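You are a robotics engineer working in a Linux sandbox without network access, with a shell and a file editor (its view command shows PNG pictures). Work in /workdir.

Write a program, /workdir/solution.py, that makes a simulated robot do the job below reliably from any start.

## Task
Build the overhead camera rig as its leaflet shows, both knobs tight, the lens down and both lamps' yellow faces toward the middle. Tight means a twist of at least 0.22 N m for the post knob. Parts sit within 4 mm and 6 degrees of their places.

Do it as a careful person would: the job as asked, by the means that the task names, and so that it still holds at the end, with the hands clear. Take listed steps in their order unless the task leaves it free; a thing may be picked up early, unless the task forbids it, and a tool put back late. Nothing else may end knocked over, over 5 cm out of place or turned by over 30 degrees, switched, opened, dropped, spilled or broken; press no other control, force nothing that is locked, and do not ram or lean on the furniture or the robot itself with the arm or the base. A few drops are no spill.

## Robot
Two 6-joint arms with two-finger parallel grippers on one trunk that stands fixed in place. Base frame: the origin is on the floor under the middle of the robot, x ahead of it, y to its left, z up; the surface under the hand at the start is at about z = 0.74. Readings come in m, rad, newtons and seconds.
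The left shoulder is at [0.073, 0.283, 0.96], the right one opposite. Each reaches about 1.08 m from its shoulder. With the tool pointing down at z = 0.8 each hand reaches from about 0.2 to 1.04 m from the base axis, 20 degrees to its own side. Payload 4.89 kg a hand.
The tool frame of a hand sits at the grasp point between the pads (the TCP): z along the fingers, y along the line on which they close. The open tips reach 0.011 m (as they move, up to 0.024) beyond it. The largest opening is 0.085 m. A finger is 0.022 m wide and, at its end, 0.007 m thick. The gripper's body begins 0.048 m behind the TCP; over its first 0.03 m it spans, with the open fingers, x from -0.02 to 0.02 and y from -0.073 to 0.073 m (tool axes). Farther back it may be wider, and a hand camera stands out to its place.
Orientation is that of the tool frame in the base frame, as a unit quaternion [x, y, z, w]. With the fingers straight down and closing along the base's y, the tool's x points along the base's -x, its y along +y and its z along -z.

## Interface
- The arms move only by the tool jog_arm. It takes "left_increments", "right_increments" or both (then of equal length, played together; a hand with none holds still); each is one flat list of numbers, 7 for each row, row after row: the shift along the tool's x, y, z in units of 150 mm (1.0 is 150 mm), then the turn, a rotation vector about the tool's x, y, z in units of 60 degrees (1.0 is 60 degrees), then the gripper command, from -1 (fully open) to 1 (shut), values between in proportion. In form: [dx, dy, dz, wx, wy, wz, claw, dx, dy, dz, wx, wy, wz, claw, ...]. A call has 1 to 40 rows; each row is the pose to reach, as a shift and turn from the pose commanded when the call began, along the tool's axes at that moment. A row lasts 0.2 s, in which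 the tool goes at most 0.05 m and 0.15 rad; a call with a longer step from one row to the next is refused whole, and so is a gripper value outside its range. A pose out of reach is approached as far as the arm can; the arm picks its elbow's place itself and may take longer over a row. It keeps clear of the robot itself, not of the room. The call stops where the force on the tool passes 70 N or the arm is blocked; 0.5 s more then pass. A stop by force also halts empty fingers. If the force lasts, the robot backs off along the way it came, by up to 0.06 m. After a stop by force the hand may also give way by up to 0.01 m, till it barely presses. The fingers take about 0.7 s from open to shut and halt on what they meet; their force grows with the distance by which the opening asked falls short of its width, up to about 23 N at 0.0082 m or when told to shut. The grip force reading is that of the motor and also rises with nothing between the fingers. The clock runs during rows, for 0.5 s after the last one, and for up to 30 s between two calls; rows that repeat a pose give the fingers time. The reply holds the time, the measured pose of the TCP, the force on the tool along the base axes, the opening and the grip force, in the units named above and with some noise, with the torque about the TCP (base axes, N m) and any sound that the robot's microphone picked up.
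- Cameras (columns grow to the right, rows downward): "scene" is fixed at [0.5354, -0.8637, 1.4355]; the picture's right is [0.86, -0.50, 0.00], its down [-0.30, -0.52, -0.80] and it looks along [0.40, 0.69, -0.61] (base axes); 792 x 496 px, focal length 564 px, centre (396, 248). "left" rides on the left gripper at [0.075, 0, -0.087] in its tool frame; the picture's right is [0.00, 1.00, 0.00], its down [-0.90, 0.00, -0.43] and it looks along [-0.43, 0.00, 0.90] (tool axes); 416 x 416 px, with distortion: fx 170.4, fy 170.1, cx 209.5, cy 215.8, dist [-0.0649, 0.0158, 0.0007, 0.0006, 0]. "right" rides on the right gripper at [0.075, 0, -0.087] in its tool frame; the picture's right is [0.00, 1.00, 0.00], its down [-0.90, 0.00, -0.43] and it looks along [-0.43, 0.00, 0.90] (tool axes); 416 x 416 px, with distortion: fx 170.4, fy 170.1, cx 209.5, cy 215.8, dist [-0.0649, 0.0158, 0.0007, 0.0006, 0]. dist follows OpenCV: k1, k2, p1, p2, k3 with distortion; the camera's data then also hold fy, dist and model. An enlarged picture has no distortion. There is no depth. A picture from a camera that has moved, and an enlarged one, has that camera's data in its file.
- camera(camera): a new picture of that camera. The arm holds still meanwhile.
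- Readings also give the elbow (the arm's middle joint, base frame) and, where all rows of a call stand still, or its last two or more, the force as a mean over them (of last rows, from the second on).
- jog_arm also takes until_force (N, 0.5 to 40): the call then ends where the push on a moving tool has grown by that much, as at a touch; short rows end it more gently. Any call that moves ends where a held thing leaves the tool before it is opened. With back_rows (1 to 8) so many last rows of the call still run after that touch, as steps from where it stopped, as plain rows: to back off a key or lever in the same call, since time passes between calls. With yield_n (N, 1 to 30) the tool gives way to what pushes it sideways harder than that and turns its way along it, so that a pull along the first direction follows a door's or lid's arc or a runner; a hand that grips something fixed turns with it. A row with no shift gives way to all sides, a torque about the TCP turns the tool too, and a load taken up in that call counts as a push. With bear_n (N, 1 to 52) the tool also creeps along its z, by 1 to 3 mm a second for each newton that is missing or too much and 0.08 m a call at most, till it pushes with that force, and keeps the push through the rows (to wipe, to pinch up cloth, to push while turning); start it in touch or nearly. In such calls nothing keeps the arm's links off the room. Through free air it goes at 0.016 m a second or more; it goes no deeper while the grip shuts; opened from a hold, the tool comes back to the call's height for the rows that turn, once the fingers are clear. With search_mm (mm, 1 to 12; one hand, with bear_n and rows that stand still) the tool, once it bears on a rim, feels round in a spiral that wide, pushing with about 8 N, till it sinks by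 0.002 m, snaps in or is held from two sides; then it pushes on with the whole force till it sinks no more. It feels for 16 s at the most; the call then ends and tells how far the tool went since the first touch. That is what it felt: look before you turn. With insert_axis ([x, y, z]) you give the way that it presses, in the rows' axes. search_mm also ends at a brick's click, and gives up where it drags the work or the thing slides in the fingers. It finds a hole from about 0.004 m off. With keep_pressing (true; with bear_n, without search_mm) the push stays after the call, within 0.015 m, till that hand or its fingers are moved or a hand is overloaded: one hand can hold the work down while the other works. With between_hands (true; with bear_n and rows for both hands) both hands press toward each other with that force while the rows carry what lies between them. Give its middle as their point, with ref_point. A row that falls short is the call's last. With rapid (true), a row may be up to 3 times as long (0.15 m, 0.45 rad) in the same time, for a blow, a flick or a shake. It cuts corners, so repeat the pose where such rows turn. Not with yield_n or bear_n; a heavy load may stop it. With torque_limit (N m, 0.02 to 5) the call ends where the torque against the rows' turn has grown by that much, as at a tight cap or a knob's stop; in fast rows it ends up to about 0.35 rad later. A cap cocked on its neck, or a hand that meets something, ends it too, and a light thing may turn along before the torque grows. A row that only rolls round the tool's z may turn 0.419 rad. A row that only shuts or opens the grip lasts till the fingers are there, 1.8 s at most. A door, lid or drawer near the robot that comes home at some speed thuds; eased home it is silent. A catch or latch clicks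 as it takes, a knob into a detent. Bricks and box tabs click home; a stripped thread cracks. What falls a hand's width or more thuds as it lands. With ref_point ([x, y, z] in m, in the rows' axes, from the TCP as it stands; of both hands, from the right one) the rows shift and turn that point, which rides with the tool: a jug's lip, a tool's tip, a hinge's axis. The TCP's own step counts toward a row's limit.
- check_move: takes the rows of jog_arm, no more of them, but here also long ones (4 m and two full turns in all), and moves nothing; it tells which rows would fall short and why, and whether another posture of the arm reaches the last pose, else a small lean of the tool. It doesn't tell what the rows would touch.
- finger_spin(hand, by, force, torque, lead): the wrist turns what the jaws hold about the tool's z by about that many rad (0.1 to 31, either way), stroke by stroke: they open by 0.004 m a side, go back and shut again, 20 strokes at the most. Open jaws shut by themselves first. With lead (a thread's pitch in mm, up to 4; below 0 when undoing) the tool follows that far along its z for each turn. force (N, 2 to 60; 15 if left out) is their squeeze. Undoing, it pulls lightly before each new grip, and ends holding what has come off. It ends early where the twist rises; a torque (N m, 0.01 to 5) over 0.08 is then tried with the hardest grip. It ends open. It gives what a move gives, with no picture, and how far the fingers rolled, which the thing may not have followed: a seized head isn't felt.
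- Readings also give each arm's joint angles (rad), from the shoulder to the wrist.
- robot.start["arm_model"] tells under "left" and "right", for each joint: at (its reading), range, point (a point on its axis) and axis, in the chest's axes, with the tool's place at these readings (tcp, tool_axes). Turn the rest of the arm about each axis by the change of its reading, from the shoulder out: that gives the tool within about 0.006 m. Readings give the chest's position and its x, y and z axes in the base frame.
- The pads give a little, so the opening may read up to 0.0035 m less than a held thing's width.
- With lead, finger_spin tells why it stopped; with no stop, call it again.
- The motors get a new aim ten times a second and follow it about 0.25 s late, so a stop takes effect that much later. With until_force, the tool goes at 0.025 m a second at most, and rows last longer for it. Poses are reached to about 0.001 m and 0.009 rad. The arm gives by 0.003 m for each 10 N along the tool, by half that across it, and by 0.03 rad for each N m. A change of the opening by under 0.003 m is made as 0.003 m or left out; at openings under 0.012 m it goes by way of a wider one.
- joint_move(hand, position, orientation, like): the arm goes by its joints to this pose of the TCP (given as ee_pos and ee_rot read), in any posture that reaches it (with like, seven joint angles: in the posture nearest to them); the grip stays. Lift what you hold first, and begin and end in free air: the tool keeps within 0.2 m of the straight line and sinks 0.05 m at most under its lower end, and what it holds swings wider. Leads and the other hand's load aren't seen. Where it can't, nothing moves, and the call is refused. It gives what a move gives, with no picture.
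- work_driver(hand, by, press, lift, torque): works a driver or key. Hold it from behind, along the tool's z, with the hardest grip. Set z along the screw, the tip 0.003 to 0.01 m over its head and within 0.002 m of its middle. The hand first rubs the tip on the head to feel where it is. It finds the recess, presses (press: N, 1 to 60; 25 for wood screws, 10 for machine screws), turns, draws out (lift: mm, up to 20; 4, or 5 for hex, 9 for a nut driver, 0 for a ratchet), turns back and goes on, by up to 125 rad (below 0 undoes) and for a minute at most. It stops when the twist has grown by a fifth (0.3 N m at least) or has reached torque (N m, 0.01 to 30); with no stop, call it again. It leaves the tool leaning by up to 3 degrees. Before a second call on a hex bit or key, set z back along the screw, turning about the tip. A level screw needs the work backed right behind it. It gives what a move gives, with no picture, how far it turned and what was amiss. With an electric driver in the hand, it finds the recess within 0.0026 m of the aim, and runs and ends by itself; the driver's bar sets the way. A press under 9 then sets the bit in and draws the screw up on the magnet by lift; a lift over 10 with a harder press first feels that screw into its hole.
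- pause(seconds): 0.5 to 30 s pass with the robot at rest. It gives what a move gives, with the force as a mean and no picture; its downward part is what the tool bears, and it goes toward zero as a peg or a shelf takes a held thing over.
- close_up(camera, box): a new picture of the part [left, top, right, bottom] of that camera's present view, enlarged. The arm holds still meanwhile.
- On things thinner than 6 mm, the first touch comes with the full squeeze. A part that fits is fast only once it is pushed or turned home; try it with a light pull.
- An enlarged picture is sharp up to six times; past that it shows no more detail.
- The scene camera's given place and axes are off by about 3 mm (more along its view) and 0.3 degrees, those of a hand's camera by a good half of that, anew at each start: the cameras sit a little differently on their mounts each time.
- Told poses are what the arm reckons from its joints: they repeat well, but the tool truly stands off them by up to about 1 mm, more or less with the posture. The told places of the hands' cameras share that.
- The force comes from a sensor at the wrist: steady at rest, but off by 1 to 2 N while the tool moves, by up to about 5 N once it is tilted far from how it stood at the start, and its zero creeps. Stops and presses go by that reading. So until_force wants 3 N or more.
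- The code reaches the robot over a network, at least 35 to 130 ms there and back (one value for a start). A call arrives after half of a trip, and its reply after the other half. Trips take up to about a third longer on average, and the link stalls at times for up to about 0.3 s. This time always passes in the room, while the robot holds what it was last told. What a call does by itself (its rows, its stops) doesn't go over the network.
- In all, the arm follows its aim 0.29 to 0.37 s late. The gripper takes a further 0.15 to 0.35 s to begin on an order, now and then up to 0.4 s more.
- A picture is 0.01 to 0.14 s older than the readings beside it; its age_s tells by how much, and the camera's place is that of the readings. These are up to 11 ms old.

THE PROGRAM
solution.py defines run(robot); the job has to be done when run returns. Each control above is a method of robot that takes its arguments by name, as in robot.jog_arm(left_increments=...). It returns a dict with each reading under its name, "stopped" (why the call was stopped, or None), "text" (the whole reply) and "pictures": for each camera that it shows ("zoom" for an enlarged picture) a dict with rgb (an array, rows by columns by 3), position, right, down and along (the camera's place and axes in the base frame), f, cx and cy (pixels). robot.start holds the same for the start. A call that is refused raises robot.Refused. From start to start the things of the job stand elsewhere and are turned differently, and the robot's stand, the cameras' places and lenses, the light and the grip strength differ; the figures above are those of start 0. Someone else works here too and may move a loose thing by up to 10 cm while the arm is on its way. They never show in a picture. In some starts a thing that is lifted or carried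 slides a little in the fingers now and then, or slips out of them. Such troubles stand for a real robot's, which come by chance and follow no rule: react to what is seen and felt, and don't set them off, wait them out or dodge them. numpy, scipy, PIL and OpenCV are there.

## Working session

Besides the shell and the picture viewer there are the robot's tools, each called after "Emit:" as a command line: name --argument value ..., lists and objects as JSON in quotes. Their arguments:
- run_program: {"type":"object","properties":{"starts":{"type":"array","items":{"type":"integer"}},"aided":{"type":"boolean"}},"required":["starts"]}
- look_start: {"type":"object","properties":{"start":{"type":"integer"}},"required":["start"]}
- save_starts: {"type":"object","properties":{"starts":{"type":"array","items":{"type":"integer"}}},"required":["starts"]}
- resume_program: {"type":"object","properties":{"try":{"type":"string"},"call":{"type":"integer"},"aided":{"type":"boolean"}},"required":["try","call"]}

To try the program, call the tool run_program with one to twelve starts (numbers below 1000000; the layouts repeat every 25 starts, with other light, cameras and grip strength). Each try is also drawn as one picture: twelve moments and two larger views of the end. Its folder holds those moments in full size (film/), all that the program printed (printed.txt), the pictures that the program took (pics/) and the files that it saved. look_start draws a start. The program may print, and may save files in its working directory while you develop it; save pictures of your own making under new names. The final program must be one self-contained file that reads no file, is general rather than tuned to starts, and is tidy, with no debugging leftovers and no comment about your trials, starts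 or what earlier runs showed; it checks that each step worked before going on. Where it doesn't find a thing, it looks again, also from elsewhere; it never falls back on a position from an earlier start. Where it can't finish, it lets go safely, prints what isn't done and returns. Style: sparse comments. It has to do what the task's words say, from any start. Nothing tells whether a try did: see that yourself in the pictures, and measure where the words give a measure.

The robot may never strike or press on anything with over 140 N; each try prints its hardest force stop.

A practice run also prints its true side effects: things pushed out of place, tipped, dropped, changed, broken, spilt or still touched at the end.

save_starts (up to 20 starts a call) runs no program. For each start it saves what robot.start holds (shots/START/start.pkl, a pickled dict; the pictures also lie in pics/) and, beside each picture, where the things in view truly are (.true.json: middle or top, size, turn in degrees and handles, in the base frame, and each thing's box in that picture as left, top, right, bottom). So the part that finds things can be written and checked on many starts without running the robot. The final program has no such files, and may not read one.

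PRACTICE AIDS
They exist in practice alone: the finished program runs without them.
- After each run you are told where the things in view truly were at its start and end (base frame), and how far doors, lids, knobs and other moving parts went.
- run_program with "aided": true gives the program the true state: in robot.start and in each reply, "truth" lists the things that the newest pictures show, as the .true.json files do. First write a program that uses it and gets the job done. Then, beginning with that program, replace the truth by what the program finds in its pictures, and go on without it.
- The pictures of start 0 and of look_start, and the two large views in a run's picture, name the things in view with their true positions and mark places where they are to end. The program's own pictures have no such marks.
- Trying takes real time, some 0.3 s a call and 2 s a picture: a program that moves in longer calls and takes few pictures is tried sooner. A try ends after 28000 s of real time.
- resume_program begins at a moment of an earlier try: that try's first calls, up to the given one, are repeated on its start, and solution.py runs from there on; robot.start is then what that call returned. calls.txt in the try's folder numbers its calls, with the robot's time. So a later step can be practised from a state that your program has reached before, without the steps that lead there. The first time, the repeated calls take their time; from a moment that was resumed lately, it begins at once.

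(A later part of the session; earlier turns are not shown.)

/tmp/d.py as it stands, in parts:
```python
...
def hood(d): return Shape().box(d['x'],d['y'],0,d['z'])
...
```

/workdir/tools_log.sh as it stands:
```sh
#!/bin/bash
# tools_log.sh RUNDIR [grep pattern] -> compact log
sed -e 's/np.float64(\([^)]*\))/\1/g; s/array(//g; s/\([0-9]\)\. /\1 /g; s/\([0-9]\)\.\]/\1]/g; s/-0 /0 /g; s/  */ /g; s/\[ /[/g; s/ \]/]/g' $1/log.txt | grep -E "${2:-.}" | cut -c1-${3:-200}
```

Emit:
run_program --starts '[0,1,3,5,6,7,8,9,10,11]'

```text
start 0: the program ran to its end; ended at 1618 s after 740 calls; force stops 0; side effects: none; picture: runs/021_start0/film.png
truly, at the start (base frame, m): rig base middle [0.876, -0.072, 0.76], turned -85.0 degrees; prop dish middle [1.042, -0.393, 0.756], turned 117.0 degrees; cross bar middle [0.734, -0.086, 0.754], turned -91.0 degrees; square post middle [0.822, 0.334, 0.75], turned -91.0 degrees; camera cradle middle [0.806, -0.387, 0.75], turned -137.0 degrees; pocket camera middle [0.671, -0.353, 0.766], turned -86.0 degrees; diffuser hood middle [0.778, 0.182, 0.756], turned -72.0 degrees; microphone middle [0.662, -0.257, 0.773], turned 29.0 degrees; video lamp middle [0.666, 0.125, 0.781], turned 129.0 degrees; microphone windscreen middle [0.851, -0.515, 0.761], turned -100.0 degrees; diffuser hood middle [0.666, 0.022, 0.756], turned -81.0 degrees; square post middle [0.76, 0.268, 0.75], turned -78.0 degrees; video lamp middle [0.773, 0.418, 0.781], turned -16.0 degrees; post knob middle [1.044, -0.184, 0.75], turned -145.0 degrees; post knob middle [1.08, -0.495, 0.75], turned 119.0 degrees; chili relish pot middle [0.677, 0.51, 0.758], turned -90.0 degrees
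truly, at the end (base frame, m): rig base middle [0.831, -0.043, 0.76], turned -84.0 degrees; prop dish middle [0.851, -0.042, 0.768], turned -177.0 degrees; cross bar middle [0.851, -0.04, 0.936], turned -84.0 degrees; square post middle [0.836, 0.108, 0.848], turned -87.0 degrees; camera cradle middle [0.852, -0.04, 0.942], turned 95.0 degrees; pocket camera middle [0.851, -0.04, 0.944], turned -85.0 degrees; diffuser hood middle [0.785, 0.058, 0.82], turned 6.0 degrees; microphone middle [0.862, -0.14, 0.965], turned 35.0 degrees; video lamp middle [0.806, -0.151, 0.793], turned -174.0 degrees; microphone windscreen middle [0.862, -0.14, 0.993], turned -67.0 degrees; diffuser hood middle [0.806, -0.15, 0.82], turned -174.0 degrees; square post middle [0.865, -0.191, 0.848], turned -87.0 degrees; video lamp middle [0.785, 0.058, 0.793], turned 6.0 degrees; post knob middle [0.836, 0.108, 0.942], turned 176.0 degrees; post knob middle [0.865, -0.191, 0.942], turned 38.0 degrees; artichoke fritter middle [0.677, 0.61, 0.758], turned -114.0 degrees

start 1: the program ran to its end; ended at 1487 s after 677 calls; force stops 0; side effects: none; picture: runs/021_start1/film.png
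truly, at the start (base frame, m): rig base middle [0.862, -0.082, 0.76], turned -88.0 degrees; prop dish middle [1.064, -0.208, 0.756], turned 28.0 degrees; cross bar middle [0.677, -0.067, 0.754], turned -81.0 degrees; square post middle [0.74, 0.336, 0.75], turned -89.0 degrees; camera cradle middle [0.864, -0.378, 0.75], turned 40.0 degrees; pocket camera middle [0.68, -0.329, 0.766], turned 123.0 degrees; diffuser hood middle [0.673, 0.408, 0.756], turned 70.0 degrees; microphone middle [0.739, -0.51, 0.773], turned -148.0 degrees; video lamp middle [0.672, 0.239, 0.781], turned -118.0 degrees; microphone windscreen middle [0.712, -0.426, 0.761], turned 52.0 degrees; diffuser hood middle [0.871, 0.146, 0.756], turned -144.0 degrees; square post middle [0.831, 0.246, 0.75], turned -91.0 degrees; video lamp middle [0.927, 0.388, 0.781], turned -121.0 degrees; post knob middle [1.075, -0.318, 0.75], turned 174.0 degrees; post knob middle [1.085, -0.4, 0.75], turned -178.0 degrees; chili relish pot middle [0.677, 0.51, 0.758], turned -90.0 degrees
truly, at the end (base frame, m): rig base middle [0.832, -0.088, 0.76], turned -84.0 degrees; prop dish middle [0.853, -0.086, 0.768], turned 4.0 degrees; cross bar middle [0.852, -0.085, 0.936], turned -84.0 degrees; square post middle [0.867, -0.235, 0.848], turned -176.0 degrees; camera cradle middle [0.852, -0.086, 0.942], turned 96.0 degrees; pocket camera middle [0.852, -0.086, 0.944], turned -84.0 degrees; diffuser hood middle [0.787, 0.012, 0.82], turned 6.0 degrees; microphone middle [0.862, -0.185, 0.965], turned -127.0 degrees; video lamp middle [0.808, -0.196, 0.793], turned -175.0 degrees; microphone windscreen middle [0.863, -0.185, 0.993], turned 72.0 degrees; diffuser hood middle [0.807, -0.197, 0.82], turned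 -175.0 degrees; square post middle [0.837, 0.063, 0.848], turned -86.0 degrees; video lamp middle [0.787, 0.012, 0.793], turned 6.0 degrees; post knob middle [0.867, -0.235, 0.942], turned 179.0 degrees; post knob middle [0.836, 0.063, 0.942], turned 174.0 degrees; artichoke fritter middle [0.677, 0.61, 0.758], turned -114.0 degrees

start 3: the program ran to its end; ended at 1609 s after 797 calls; force stops 0; side effects: none; picture: runs/021_start3/film.png
truly, at the start (base frame, m): rig base middle [0.888, -0.088, 0.76], turned -88.0 degrees; prop dish middle [0.95, -0.479, 0.756], turned -5.0 degrees; cross bar middle [0.69, -0.113, 0.754], turned -87.0 degrees; square post middle [0.75, 0.34, 0.75], turned -73.0 degrees; camera cradle middle [0.771, -0.352, 0.75], turned -88.0 degrees; pocket camera middle [0.706, -0.482, 0.766], turned -163.0 degrees; diffuser hood middle [0.93, 0.176, 0.756], turned 6.0 degrees; microphone middle [0.675, -0.337, 0.773], turned 77.0 degrees; video lamp middle [0.701, 0.128, 0.781], turned 58.0 degrees; microphone windscreen middle [0.903, -0.313, 0.761], turned 55.0 degrees; diffuser hood middle [0.706, 0.432, 0.756], turned 68.0 degrees; square post middle [0.815, 0.263, 0.75], turned -90.0 degrees; video lamp middle [0.814, 0.189, 0.781], turned 11.0 degrees; post knob middle [1.066, -0.363, 0.75], turned 25.0 degrees; post knob middle [1.012, -0.281, 0.75], turned 12.0 degrees
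truly, at the end (base frame, m): rig base middle [0.843, -0.071, 0.76], turned -84.0 degrees; prop dish middle [0.863, -0.069, 0.768], turned 16.0 degrees; cross bar middle [0.863, -0.069, 0.936], turned -84.0 degrees; square post middle [0.878, -0.218, 0.848], turned -177.0 degrees; camera cradle middle [0.863, -0.068, 0.942], turned -84.0 degrees; pocket camera middle [0.864, -0.068, 0.944], turned -84.0 degrees; diffuser hood middle [0.817, -0.179, 0.82], turned 6.0 degrees; microphone middle [0.873, -0.168, 0.965], turned 83.0 degrees; video lamp middle [0.818, -0.179, 0.793], turned -174.0 degrees; microphone windscreen middle [0.873, -0.168, 0.993], turned 65.0 degrees; diffuser hood middle [0.797, 0.03, 0.82], turned 6.0 degrees; square post middle [0.848, 0.08, 0.848], turned -87.0 degrees; video lamp middle [0.797, 0.03, 0.793], turned 6.0 degrees; post knob middle [0.848, 0.08, 0.942], turned 29.0 degrees; post knob middle [0.878, -0.218, 0.942], turned -46.0 degrees; artichoke fritter middle [0.677, 0.61, 0.758], turned -114.0 degrees
Trouble: the post has left the fingers
Trouble: the cradle does not show in the fingers

start 5: the program ran to its end; ended at 1998 s after 1135 calls; force stops 0; side effects: none; picture: runs/021_start5/film.png
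truly, at the start (base frame, m): rig base middle [0.845, -0.041, 0.76], turned -94.0 degrees; prop dish middle [0.951, -0.301, 0.756], turned -174.0 degrees; cross bar middle [0.707, -0.075, 0.754], turned -90.0 degrees; square post middle [0.758, 0.368, 0.75], turned -120.0 degrees; camera cradle middle [0.802, -0.436, 0.75], turned 98.0 degrees; pocket camera middle [0.697, -0.345, 0.766], turned 157.0 degrees; diffuser hood middle [0.997, -0.126, 0.756], turned 18.0 degrees; microphone middle [0.919, -0.432, 0.773], turned -92.0 degrees; video lamp middle [0.719, 0.196, 0.781], turned 3.0 degrees; microphone windscreen middle [1.018, -0.432, 0.761], turned 0.0 degrees; diffuser hood middle [0.638, 0.12, 0.756], turned 101.0 degrees; square post middle [0.812, 0.27, 0.75], turned -95.0 degrees; video lamp middle [0.894, 0.186, 0.781], turned 179.0 degrees; post knob middle [0.71, -0.473, 0.75], turned 81.0 degrees; post knob middle [0.814, -0.273, 0.75], turned -120.0 degrees; chili relish pot middle [0.677, 0.51, 0.758], turned -90.0 degrees
truly, at the end (base frame, m): rig base middle [0.831, -0.039, 0.76], turned -90.0 degrees; prop dish middle [0.851, -0.04, 0.768], turned -145.0 degrees; cross bar middle [0.851, -0.04, 0.936], turned -90.0 degrees; square post middle [0.85, -0.19, 0.848], turned -93.0 degrees; camera cradle middle [0.851, -0.039, 0.942], turned -90.0 degrees; pocket camera middle [0.851, -0.039, 0.944], turned -90.0 degrees; diffuser hood middle [0.794, -0.144, 0.82], turned 0.0 degrees; microphone middle [0.85, -0.139, 0.965], turned -62.0 degrees; video lamp middle [0.797, 0.065, 0.793], turned 0.0 degrees; microphone windscreen middle [0.851, -0.139, 0.993], turned 29.0 degrees; diffuser hood middle [0.796, 0.065, 0.82], turned 180.0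 degrees; square post middle [0.852, 0.11, 0.848], turned -92.0 degrees; video lamp middle [0.795, -0.144, 0.793], turned -180.0 degrees; post knob middle [0.85, -0.19, 0.942], turned 96.0 degrees; post knob middle [0.852, 0.11, 0.942], turned -121.0 degrees; artichoke fritter middle [0.677, 0.61, 0.758], turned -114.0 degrees
Trouble: the hood does not go into its seat
Trouble: the hood does not go into its seat
Trouble: the hood does not go into its seat

start 6: the program ran to its end; ended at 867 s after 560 calls; force stops 0; side effects: none; picture: runs/021_start6/film.png
truly, at the start (base frame, m): rig base middle [0.859, -0.135, 0.76], turned -85.0 degrees; prop dish middle [0.91, -0.393, 0.756], turned -157.0 degrees; cross bar middle [0.707, -0.175, 0.754], turned -90.0 degrees; square post middle [0.772, 0.24, 0.75], turned -84.0 degrees; camera cradle middle [0.793, -0.426, 0.75], turned -93.0 degrees; pocket camera middle [0.683, -0.436, 0.766], turned 58.0 degrees; diffuser hood middle [0.936, 0.311, 0.756], turned -86.0 degrees; microphone middle [0.649, -0.178, 0.773], turned -124.0 degrees; video lamp middle [0.709, 0.087, 0.781], turned -97.0 degrees; microphone windscreen middle [0.882, -0.552, 0.761], turned 139.0 degrees; diffuser hood middle [0.925, 0.125, 0.756], turned 135.0 degrees; square post middle [0.778, 0.191, 0.75], turned -89.0 degrees; video lamp middle [0.926, 0.21, 0.781], turned -51.0 degrees; post knob middle [0.646, -0.572, 0.75], turned 10.0 degrees; post knob middle [0.968, -0.595, 0.75], turned -122.0 degrees; chili relish pot middle [0.677, 0.41, 0.758], turned -90.0 degrees
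truly, at the end (base frame, m): rig base middle [0.84, -0.073, 0.76], turned -84.0 degrees; prop dish middle [0.86, -0.07, 0.768], turned -126.0 degrees; cross bar middle [0.707, -0.175, 0.754], turned -90.0 degrees; square post middle [0.853, -0.299, 0.836], turned -120.0 degrees; camera cradle middle [0.793, -0.426, 0.75], turned -93.0 degrees; pocket camera middle [0.683, -0.436, 0.766], turned 58.0 degrees; diffuser hood middle [0.794, 0.028, 0.82], turned 6.0 degrees; microphone middle [0.649, -0.178, 0.773], turned -124.0 degrees; video lamp middle [0.816, -0.181, 0.793], turned -174.0 degrees; microphone windscreen middle [0.882, -0.552, 0.761], turned 139.0 degrees; diffuser hood middle [0.816, -0.181, 0.82], turned -174.0 degrees; square post middle [0.778, 0.191, 0.75], turned -89.0 degrees; video lamp middle [0.793, 0.027, 0.793], turned 6.0 degrees; post knob middle [0.646, -0.572, 0.75], turned 10.0 degrees; post knob middle [0.808, -0.6, 0.75], turned -144.0 degrees; chili relish pot middle [0.677, 0.41, 0.758], turned -90.0 degrees
Trouble: the dish is not where it was
Trouble: the post cannot be put as it is held
Trouble: the post cannot be taken as it lies
Trouble: the post cannot be taken as it lies
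Trouble: the post cannot be taken as it lies
Trouble: the post cannot be taken as it lies
Trouble: there is no free way
Not done: post, post, bar, knob, knob, cradle, camera, microphone, windscreen

start 7: the program ran to its end; ended at 1568 s after 674 calls; force stops 0; side effects: none; picture: runs/021_start7/film.png
truly, at the start (base frame, m): rig base middle [0.834, -0.083, 0.76], turned -84.0 degrees; prop dish middle [1.005, -0.367, 0.756], turned -73.0 degrees; cross bar middle [0.707, -0.075, 0.754], turned -90.0 degrees; square post middle [0.725, 0.345, 0.75], turned -81.0 degrees; camera cradle middle [1.058, -0.186, 0.75], turned 128.0 degrees; pocket camera middle [0.78, -0.396, 0.766], turned 19.0 degrees; diffuser hood middle [0.859, 0.35, 0.756], turned -102.0 degrees; microphone middle [0.921, -0.348, 0.773], turned 90.0 degrees; video lamp middle [0.64, -0.021, 0.781], turned 167.0 degrees; microphone windscreen middle [0.667, -0.352, 0.761], turned 77.0 degrees; diffuser hood middle [0.779, 0.158, 0.756], turned 1.0 degrees; square post middle [0.909, 0.246, 0.75], turned -72.0 degrees; video lamp middle [0.671, 0.253, 0.781], turned -137.0 degrees; post knob middle [0.884, -0.408, 0.75], turned 159.0 degrees; post knob middle [0.82, -0.49, 0.75], turned 23.0 degrees; chili relish pot middle [0.677, 0.51, 0.758], turned -90.0 degrees
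truly, at the end (base frame, m): rig base middle [0.834, -0.083, 0.76], turned -84.0 degrees; prop dish middle [0.854, -0.082, 0.768], turned -36.0 degrees; cross bar middle [0.854, -0.081, 0.936], turned -83.0 degrees; square post middle [0.837, 0.068, 0.848], turned -86.0 degrees; camera cradle middle [0.853, -0.081, 0.942], turned 97.0 degrees; pocket camera middle [0.853, -0.08, 0.944], turned -83.0 degrees; diffuser hood middle [0.788, 0.018, 0.82], turned -173.0 degrees; microphone middle [0.865, -0.181, 0.965], turned 97.0 degrees; video lamp middle [0.811, -0.191, 0.793], turned -174.0 degrees; microphone windscreen middle [0.865, -0.181, 0.993], turned 82.0 degrees; diffuser hood middle [0.811, -0.192, 0.82], turned 6.0 degrees; square post middle [0.87, -0.23, 0.848], turned -176.0 degrees; video lamp middle [0.788, 0.018, 0.793], turned 6.0 degrees; post knob middle [0.837, 0.068, 0.942], turned 105.0 degrees; post knob middle [0.87, -0.23, 0.942], turned 35.0 degrees; artichoke fritter middle [0.677, 0.61, 0.758], turned -114.0 degrees

start 8: the program ran to its end; ended at 1376 s after 634 calls; force stops 0; side effects: none; picture: runs/021_start8/film.png
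truly, at the start (base frame, m): rig base middle [0.861, -0.026, 0.76], turned -95.0 degrees; prop dish middle [1.076, -0.112, 0.756], turned 25.0 degrees; cross bar middle [0.707, -0.109, 0.754], turned -89.0 degrees; square post middle [0.791, 0.326, 0.75], turned -95.0 degrees; camera cradle middle [0.862, -0.3, 0.75], turned -117.0 degrees; pocket camera middle [0.631, -0.201, 0.766], turned 93.0 degrees; diffuser hood middle [0.944, 0.264, 0.756], turned 58.0 degrees; microphone middle [0.701, -0.389, 0.773], turned 24.0 degrees; video lamp middle [0.711, 0.154, 0.781], turned 37.0 degrees; microphone windscreen middle [0.914, -0.42, 0.761], turned 178.0 degrees; diffuser hood middle [0.8, 0.392, 0.756], turned 12.0 degrees; square post middle [0.803, 0.232, 0.75], turned -87.0 degrees; video lamp middle [0.644, 0.256, 0.781], turned -144.0 degrees; post knob middle [0.803, -0.418, 0.75], turned 85.0 degrees; post knob middle [1.034, -0.231, 0.75], turned -97.0 degrees; chili relish pot middle [0.677, 0.51, 0.758], turned -90.0 degrees
truly, at the end (base frame, m): rig base middle [0.832, -0.039, 0.76], turned -90.0 degrees; prop dish middle [0.853, -0.039, 0.768], turned 6.0 degrees; cross bar middle [0.853, -0.039, 0.936], turned -90.0 degrees; square post middle [0.852, -0.189, 0.848], turned -92.0 degrees; camera cradle middle [0.853, -0.039, 0.942], turned -90.0 degrees; pocket camera middle [0.853, -0.038, 0.944], turned -90.0 degrees; diffuser hood middle [0.797, -0.144, 0.82], turned 0.0 degrees; microphone middle [0.852, -0.139, 0.965], turned 54.0 degrees; video lamp middle [0.797, 0.066, 0.793], turned 1.0 degrees; microphone windscreen middle [0.853, -0.138, 0.993], turned -150.0 degrees; diffuser hood middle [0.797, 0.065, 0.82], turned 0.0 degrees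; square post middle [0.852, 0.111, 0.848], turned -92.0 degrees; video lamp middle [0.798, -0.144, 0.793], turned -180.0 degrees; post knob middle [0.852, 0.111, 0.942], turned 97.0 degrees; post knob middle [0.852, -0.189, 0.942], turned -115.0 degrees; artichoke fritter middle [0.677, 0.61, 0.758], turned -114.0 degrees

start 9: the program ran to its end; ended at 1567 s after 714 calls; force stops 0; side effects: none; picture: runs/021_start9/film.png
truly, at the start (base frame, m): rig base middle [0.857, -0.075, 0.76], turned -90.0 degrees; prop dish middle [0.931, -0.322, 0.756], turned -9.0 degrees; cross bar middle [0.733, -0.066, 0.754], turned -86.0 degrees; square post middle [0.791, 0.316, 0.75], turned -88.0 degrees; camera cradle middle [0.825, -0.371, 0.75], turned -96.0 degrees; pocket camera middle [0.685, -0.387, 0.766], turned 149.0 degrees; diffuser hood middle [0.76, 0.405, 0.756], turned 25.0 degrees; microphone middle [0.68, -0.479, 0.773], turned -105.0 degrees; video lamp middle [0.64, -0.054, 0.781], turned -121.0 degrees; microphone windscreen middle [1.042, -0.348, 0.761], turned -142.0 degrees; diffuser hood middle [0.649, 0.032, 0.756], turned 163.0 degrees; square post middle [0.741, 0.2, 0.75], turned -58.0 degrees; video lamp middle [0.907, 0.173, 0.781], turned -82.0 degrees; post knob middle [1.024, -0.457, 0.75], turned 24.0 degrees; post knob middle [0.993, -0.21, 0.75], turned 24.0 degrees; chili relish pot middle [0.677, 0.51, 0.758], turned -90.0 degrees
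truly, at the end (base frame, m): rig base middle [0.831, -0.06, 0.76], turned -90.0 degrees; prop dish middle [0.852, -0.06, 0.768], turned 23.0 degrees; cross bar middle [0.851, -0.06, 0.936], turned -89.0 degrees; square post middle [0.85, 0.09, 0.848], turned -92.0 degrees; camera cradle middle [0.851, -0.06, 0.942], turned 91.0 degrees; pocket camera middle [0.852, -0.061, 0.944], turned -90.0 degrees; diffuser hood middle [0.795, 0.045, 0.82], turned 0.0 degrees; microphone middle [0.851, -0.161, 0.965], turned -75.0 degrees; video lamp middle [0.796, -0.165, 0.793], turned -180.0 degrees; microphone windscreen middle [0.852, -0.162, 0.993], turned -140.0 degrees; diffuser hood middle [0.795, -0.165, 0.82], turned 180.0 degrees; square post middle [0.851, -0.21, 0.848], turned -92.0 degrees; video lamp middle [0.795, 0.045, 0.793], turned 0.0 degrees; post knob middle [0.851, -0.21, 0.942], turned 101.0 degrees; post knob middle [0.85, 0.09, 0.942], turned 26.0 degrees; artichoke fritter middle [0.677, 0.61, 0.758], turned -114.0 degrees
Trouble: the post has left the fingers

start 10: the program ran to its end; ended at 1640 s after 900 calls; force stops 0; side effects: none; picture: runs/021_start10/film.png
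truly, at the start (base frame, m): rig base middle [0.858, -0.068, 0.76], turned -91.0 degrees; prop dish middle [0.806, -0.315, 0.756], turned -171.0 degrees; cross bar middle [0.715, -0.043, 0.754], turned -90.0 degrees; square post middle [0.719, 0.36, 0.75], turned -100.0 degrees; camera cradle middle [1.032, -0.143, 0.75], turned -36.0 degrees; pocket camera middle [0.671, -0.341, 0.766], turned -49.0 degrees; diffuser hood middle [0.88, 0.299, 0.756], turned 86.0 degrees; microphone middle [1.014, -0.37, 0.773], turned -95.0 degrees; video lamp middle [0.922, 0.176, 0.781], turned -27.0 degrees; microphone windscreen middle [0.953, -0.496, 0.761], turned 130.0 degrees; diffuser hood middle [0.739, 0.187, 0.756], turned 160.0 degrees; square post middle [0.746, 0.28, 0.75], turned -83.0 degrees; video lamp middle [0.646, -0.104, 0.781], turned 82.0 degrees; post knob middle [0.924, -0.339, 0.75], turned 14.0 degrees; post knob middle [0.732, -0.463, 0.75], turned -113.0 degrees; chili relish pot middle [0.677, 0.51, 0.758], turned -90.0 degrees
truly, at the end (base frame, m): rig base middle [0.832, -0.062, 0.76], turned -90.0 degrees; prop dish middle [0.853, -0.061, 0.768], turned -141.0 degrees; cross bar middle [0.853, -0.061, 0.936], turned -90.0 degrees; square post middle [0.852, -0.212, 0.848], turned -92.0 degrees; camera cradle middle [1.032, -0.143, 0.75], turned -36.0 degrees; pocket camera middle [0.671, -0.341, 0.766], turned -49.0 degrees; diffuser hood middle [0.798, 0.044, 0.82], turned 0.0 degrees; microphone middle [1.014, -0.37, 0.773], turned -95.0 degrees; video lamp middle [0.797, 0.044, 0.793], turned 0.0 degrees; microphone windscreen middle [0.953, -0.496, 0.761], turned 130.0 degrees; diffuser hood middle [0.797, -0.166, 0.82], turned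 180.0 degrees; square post middle [0.853, 0.088, 0.848], turned -92.0 degrees; video lamp middle [0.797, -0.166, 0.793], turned 180.0 degrees; post knob middle [0.852, -0.212, 0.942], turned 21.0 degrees; post knob middle [0.853, 0.088, 0.942], turned -54.0 degrees; artichoke fritter middle [0.677, 0.61, 0.758], turned -114.0 degrees
Trouble: the hood does not go into its seat
Trouble: the cradle cannot be taken as it lies
Trouble: the cradle cannot be taken as it lies
Trouble: the cradle cannot be taken as it lies
Trouble: the cradle cannot be taken as it lies
Trouble: the cradle cannot be taken as it lies
Trouble: the cradle cannot be taken as it lies
Not done: cradle, camera, microphone, windscreen

start 11: the program ran to its end; ended at 1736 s after 800 calls; force stops 0; side effects: none; picture: runs/021_start11/film.png
truly, at the start (base frame, m): rig base middle [1.008, -0.102, 0.76], turned 179.0 degrees; prop dish middle [0.965, -0.277, 0.756], turned -164.0 degrees; cross bar middle [0.708, -0.035, 0.754], turned -80.0 degrees; square post middle [0.806, 0.37, 0.75], turned -91.0 degrees; camera cradle middle [0.787, -0.305, 0.75], turned -90.0 degrees; pocket camera middle [0.689, -0.293, 0.766], turned 48.0 degrees; diffuser hood middle [0.907, 0.226, 0.756], turned 69.0 degrees; microphone middle [0.668, -0.393, 0.773], turned 64.0 degrees; video lamp middle [0.668, 0.255, 0.781], turned -161.0 degrees; microphone windscreen middle [0.891, -0.388, 0.761], turned 122.0 degrees; diffuser hood middle [0.884, 0.089, 0.756], turned -85.0 degrees; square post middle [0.858, 0.292, 0.75], turned -94.0 degrees; video lamp middle [0.937, 0.426, 0.781], turned -125.0 degrees; post knob middle [0.865, -0.235, 0.75], turned -48.0 degrees; post knob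 middle [1.067, -0.255, 0.75], turned 81.0 degrees
truly, at the end (base frame, m): rig base middle [0.77, 0.04, 0.76], turned 97.0 degrees; prop dish middle [0.75, 0.038, 0.768], turned -128.0 degrees; cross bar middle [0.75, 0.038, 0.936], turned 97.0 degrees; square post middle [0.767, -0.111, 0.848], turned -86.0 degrees; camera cradle middle [0.75, 0.038, 0.942], turned -83.0 degrees; pocket camera middle [0.751, 0.039, 0.944], turned 97.0 degrees; diffuser hood middle [0.792, 0.148, 0.82], turned 7.0 degrees; microphone middle [0.738, 0.137, 0.965], turned 115.0 degrees; video lamp middle [0.816, -0.061, 0.793], turned -174.0 degrees; microphone windscreen middle [0.739, 0.137, 0.993], turned 157.0 degrees; diffuser hood middle [0.817, -0.061, 0.82], turned 6.0 degrees; square post middle [0.732, 0.187, 0.848], turned -85.0 degrees; video lamp middle [0.792, 0.148, 0.793], turned 7.0 degrees; post knob middle [0.767, -0.111, 0.942], turned -82.0 degrees; post knob middle [0.732, 0.187, 0.942], turned 68.0 degrees; chili relish pot middle [0.677, 0.56, 0.758], turned -90.0 degrees
Trouble: the post is not where it was
```

```bash
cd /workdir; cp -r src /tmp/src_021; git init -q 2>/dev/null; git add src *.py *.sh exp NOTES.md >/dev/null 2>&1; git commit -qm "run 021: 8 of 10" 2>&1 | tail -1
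./tools_log.sh runs/021_start6 | awk -F'[][]' '$2>=325' | cut -c1-190 | head -60
```

```text
bash: line 133: git: command not found
[329] fixed hood 0.69 528 [0 0.2 0.3 2 -25.5 -3.9] [0 0 0.1]
[329] VERIFY hood 0.69 [0 0.2 0.3] 1.5
[329] MOUNT post 1.84 1 lean [30, 60] t 524.8
[335] fixed base 0.6 661 [0.5 -1.5 -0.2 -4.8 -3.2 1.9] [0 0.1 0.1]
[339] loose post [0.78, 0.76] [-1 0.1 -0.5 0 0 0.3]
[341] last 0.83 369
[347] grip left 0.0201 0.02 [0.2 0.6 0.1 -7.9 2.2 3.4]
[349] load 0.81 0.92 [0 -0.1 0 -1 0.5 0.1] [-2.3 0 0.5 -4.4 -7.9 -0.3] 0.0201 [-2.1 -0.1 -0.6]
[351] load SLID 0.5 0.63 [0 0 0 -0.8 0.5 0] [-5.6 -0.5 -2.4 2.5 -71.3 1.9] 0.0201 [0.7 -2.3 -4.9]
[351] PRINT Trouble: the post cannot be put as it is held
[353] load 0.47 0.57 [0 0 0 0 0.2 0] [-2.5 -0.2 -0.9 2.2 -23.8 0.6] 0.0201 [1.2 -2.2 -5.2]
[355] load 0.52 0.58 [0 0 0 0.4 -0.3 -0.1] [3.3 0.4 -0.2 -2.9 28.8 -0.6] 0.0201 [3.8 -3 -3.9]
[357] load SLID 0.51 0.62 [0 0 0 0.5 0.4 -0.1] [3.5 0.4 -1 -2.8 37.9 -0.5] 0.0201 [3.6 -2.8 -3.1]
[359] load 0.5 0.58 [0 0 0 -0.1 -0.4 0] [1.2 0.1 0.7 -2 8.8 -0.1] 0.0201 [3.9 -2.7 -4]
[361] load 0.6 0.63 [0 0 0 0 -0.1 0] [1.6 0.1 0.4 -1.6 18.8 0.2] 0.0201 [3.5 -2.7 -3.2]
[362] set down 0.0006 [4.4 -2.8 -2.1]
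[369] loose post [0.1] [-0.8 0 1.3 0 0 -16.5]
[369] aside failed the post is not where it was
[414] gone post 0.12
[414] found [('post', 0.23, [1087.8, 594.5, 753.3]), [-1., 0., 0]))]
[414] FETCH post inf
[414] STAGE post inf
[414] PRINT Trouble: the post cannot be taken as it lies
[460] gone post 0.23
[460] found [('post', 0.23, [1087.7, 594.5, 753.4]), [-1., -0., 0]))]
[460] FETCH post inf
[460] STAGE post inf
[460] PRINT Trouble: the post cannot be taken as it lies
[506] gone post 0.22
[506] found [('post', 0.22, [1087.6, 594.6, 753.3]), [-1., -0., 0]))]
[506] FETCH post inf
[506] STAGE post inf
[506] PRINT Trouble: the post cannot be taken as it lies
[552] gone post 0.23
[552] found [('post', 0.23, [1087.8, 594.8, 753.3]), [-1., -0., 0]))]
[552] FETCH post inf
[552] STAGE post inf
[552] PRINT Trouble: the post cannot be taken as it lies
[560] PRINT Trouble: there is no free way
[560] PRINT Not done: post, post, bar, knob, knob, cradle, camera, microphone, windscreen
[560] cpu 187.6512 rss 313
```

```bash
cd /workdir && for s in 0 1 3 5 6 7 8 9 10 11; do echo "== $s $(grep -c probe runs/021_start$s/log.txt) probes; $(grep cpu runs/021_start$s/log.txt)"; ./tools_log.sh runs/021_start$s "MOUNT|probe|search|push" | awk '/MOUNT/{k=$3; n=0} /probe/{n++; if(n==2) print k, "hops"} /search|push/{print k,$2}' | tr '\n' ';'; echo; done
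```

```text
== 0 16 probes; [740] cpu 64.7359 rss 322
post search;post hops;
== 1 14 probes; [677] cpu 60.1444 rss 267
knob search;
== 3 14 probes; [797] cpu 80.729 rss 265

== 5 65 probes; [1135] cpu 77.8687 rss 251
hood hops;hood hops;hood hops;
== 6 5 probes; [560] cpu 187.6512 rss 313

== 7 16 probes; [674] cpu 71.1304 rss 290
hood hops;
== 8 14 probes; [634] cpu 55.1286 rss 249

== 9 14 probes; [714] cpu 76.5039 rss 336

== 10 27 probes; [900] cpu 78.167 rss 329
hood hops;
== 11 14 probes; [800] cpu 89.0533 rss 329
```

```bash
cd /workdir && mkdir -p versions && cp -r src versions/src_021 && python3 tools_fits.py runs/021_start6 pics/f.png 349 351 351p 355 361 369o && echo ok; ./tools_log.sh runs/021_start5 | awk -F'[][]' '$2>=200 && $2<=330' | cut -c1-150 | head -50
```

```text
ok
[202] grip right 0.0336 0.0336 [-0.5 0.1 0.3 2.2 -1.5 -0.4]
[204] load SLID 0.46 0.72 [0.1 0 0.1 0.2 0 -0.4] [0.9 0 0 0.2 -7.9 -2.9] 0.0336 [-0.1 0.2 -1.4]
[206] load 0.67 0.68 [0 0 0 -0.1 0.2 0.1] [-0.1 0 0.1 -1.9 4 -0.1] 0.0336 [-0.4 1.3 -0.1]
[208] load 0.65 0.68 [0 0 0 -0.1 0.3 0.2] [-0.1 0 0.1 -1.4 6.8 0.1] 0.0336 [-0.7 0.6 -0.2]
[211] probe [0 0] [0.3 -0.3 34.5 -4 -1.7 3.1] -> -0.9 True
[218] fixed hood 0.76 622 [-0.7 0.1 -1.1 -6.7 -0.6 2.8] [0 0 0.1]
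[218] VERIFY hood 0.76 [-0.7 0.1 -1.1] 0.4
[218] MOUNT hood 0.06 1 lean [0, 0] t 346.0
[225] fixed lamp 0.66 613 [0.2 -0.2 0.2 0.4 1.2 0.4] [0.1 0 0.1]
[229] loose hood [0.6] [0.1 0.5 2.4 0 0 -0.3]
[231] last 0.8 218
[235] grip left 0.0336 0.0336 [-0.2 0.3 0 -0.7 -1.9 -0.6]
[237] load 0.65 0.75 [0.2 0 0 0 -0.3 -0.1] [0.5 0 0.1 0.3 18.7 -0.3] 0.0336 [0.2 0.2 -0.7]
[239] load 0.64 0.71 [0.2 0 0.1 0 -0.4 -0.2] [0.3 0 -0.1 -0.1 -7.4 -0.8] 0.0336 [0 -0.2 -0.5]
[241] load 0.66 0.72 [0.2 0 0.1 0 -0.4 -0.2] [0.5 0 0.1 0.3 14.7 -0.9] 0.0336 [0.2 -0.2 -1]
[245] probe [0 0] [0.6 -0.3 35.2 -3.7 2.8 -1] -> 29.3 True
[247] load 0.64 0.69 [0.2 0 0.1 0 -0.4 -0.2] [0.5 0 0 0.6 10.9 -0.5] 0.0336 [0.5 -0.8 -1]
[251] probe [-1.7 0] [1.7 -0.1 34.7 3.6 -0.2 -3.3] -> 29.1 True
[253] load 0.63 0.71 [0.2 0 0.1 0 -0.4 -0.2] [0.3 0 -0.1 0.9 -6.3 -0.4] 0.0336 [0.3 -0.1 -0.5]
[257] probe [1.7 0] [-1.5 -0.2 35.3 4.6 -1.1 -2.8] -> 29.2 True
[259] load 0.65 0.71 [0.2 0 0.1 0.1 -0.4 -0.2] [0.4 0 0 1 4.9 -0.4] 0.0336 [0.2 -0.3 -0.8]
[265] probe [-0.8 -1.5] [0.5 1.9 34.7 -1.1 5 -2.4] -> 29.4 True
[267] load 0.65 0.72 [0.2 0 0.1 0.1 -0.4 -0.2] [0.4 0 0 0.8 1.6 -0.5] 0.0336 [0.4 -0.7 -0.3]
[270] probe [0.8 1.5] [-1.2 -2 34.5 -0.7 2.7 -2.5] -> 29.5 True
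[272] load 0.66 0.73 [0.2 0 0.1 0.1 -0.4 -0.2] [0.3 0 -0.1 0.8 -6.6 -0.6] 0.0336 [0.2 -0.4 -0.7]
[275] probe [0.9 -1.5] [-0.7 1.2 35.4 -0.6 2.8 -2.5] -> 29.0 True
[277] load 0.66 0.73 [0.2 0 0.1 0.1 -0.4 -0.2] [0.3 0 -0.1 0.7 -7.2 -0.7] 0.0336 [0.4 0 -0.4]
[280] probe [-0.9 1.5] [0.6 -1.3 34.6 -0.8 2.8 -2.7] -> 29.4 True
[282] load 0.65 0.72 [0.2 0 0.1 0 -0.4 -0.2] [0.3 0 -0.1 0.8 -7.4 -0.6] 0.0336 [0.3 -0.6 -0.5]
[288] probe [-3.2 0] [3.3 -0.1 34.6 -4.6 2.8 -4.8] -> 29.2 True
[290] load 0.64 0.71 [0.2 0 0.1 0 -0.4 -0.2] [0.3 0 -0.1 0.9 -7.6 -0.3] 0.0336 [0 -0.5 -0.5]
[294] probe [-2.6 -1.9] [3.1 2 34.7 0.6 -4.2 -2.9] -> 29.3 True
[296] load 0.63 0.7 [0.2 0 0.1 0 -0.4 -0.2] [0.4 0 -0.1 1.1 -5.3 -0.4] 0.0336 [0 -0.1 -0.4]
[298] probe [-1 -3] [1.4 2.9 35 2.1 -4.6 -4.8] -> 29.6 True
[300] load 0.64 0.71 [0.2 0 0.1 0 -0.4 -0.2] [0.4 0 -0.1 1.1 -5.3 -0.4] 0.0336 [0.2 -0.6 -0.1]
[305] probe [1 -3] [-0.7 2.9 35.4 0.4 -4.2 3.5] -> 30.0 True
[307] load 0.64 0.7 [0.2 0 0.1 0.1 -0.4 -0.2] [0.5 0 0.1 1.2 14.3 -0.3] 0.0336 [0.3 -0.9 -0.6]
[313] probe [2.6 -1.9] [-2.4 2.5 34.8 0.3 -4.3 3.7] -> 29.4 True
[315] load 0.65 0.71 [0.2 0 0.1 0.1 -0.4 -0.2] [0.5 0 0.1 1.5 14.3 -0.4] 0.0336 [0 -0.6 -0.6]
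[318] probe [3.2 0] [-2.9 -0.1 34.7 0.3 -3.7 4.1] -> 29.3 True
[320] load 0.65 0.71 [0.2 0 0.1 0.1 -0.4 -0.2] [0.5 0 0.1 1.5 13.2 -0.3] 0.0336 [0.3 -0.8 -0.6]
[325] probe [2.6 1.9] [-2.6 -1.6 35.4 0.2 -4.3 3.8] -> 29.5 True
[327] load 0.64 0.7 [0.2 0 0.1 0.1 -0.4 -0.2] [0.5 0 0.1 1.5 12.1 -0.4] 0.0336 [0.8 -0.4 -0.1]
```

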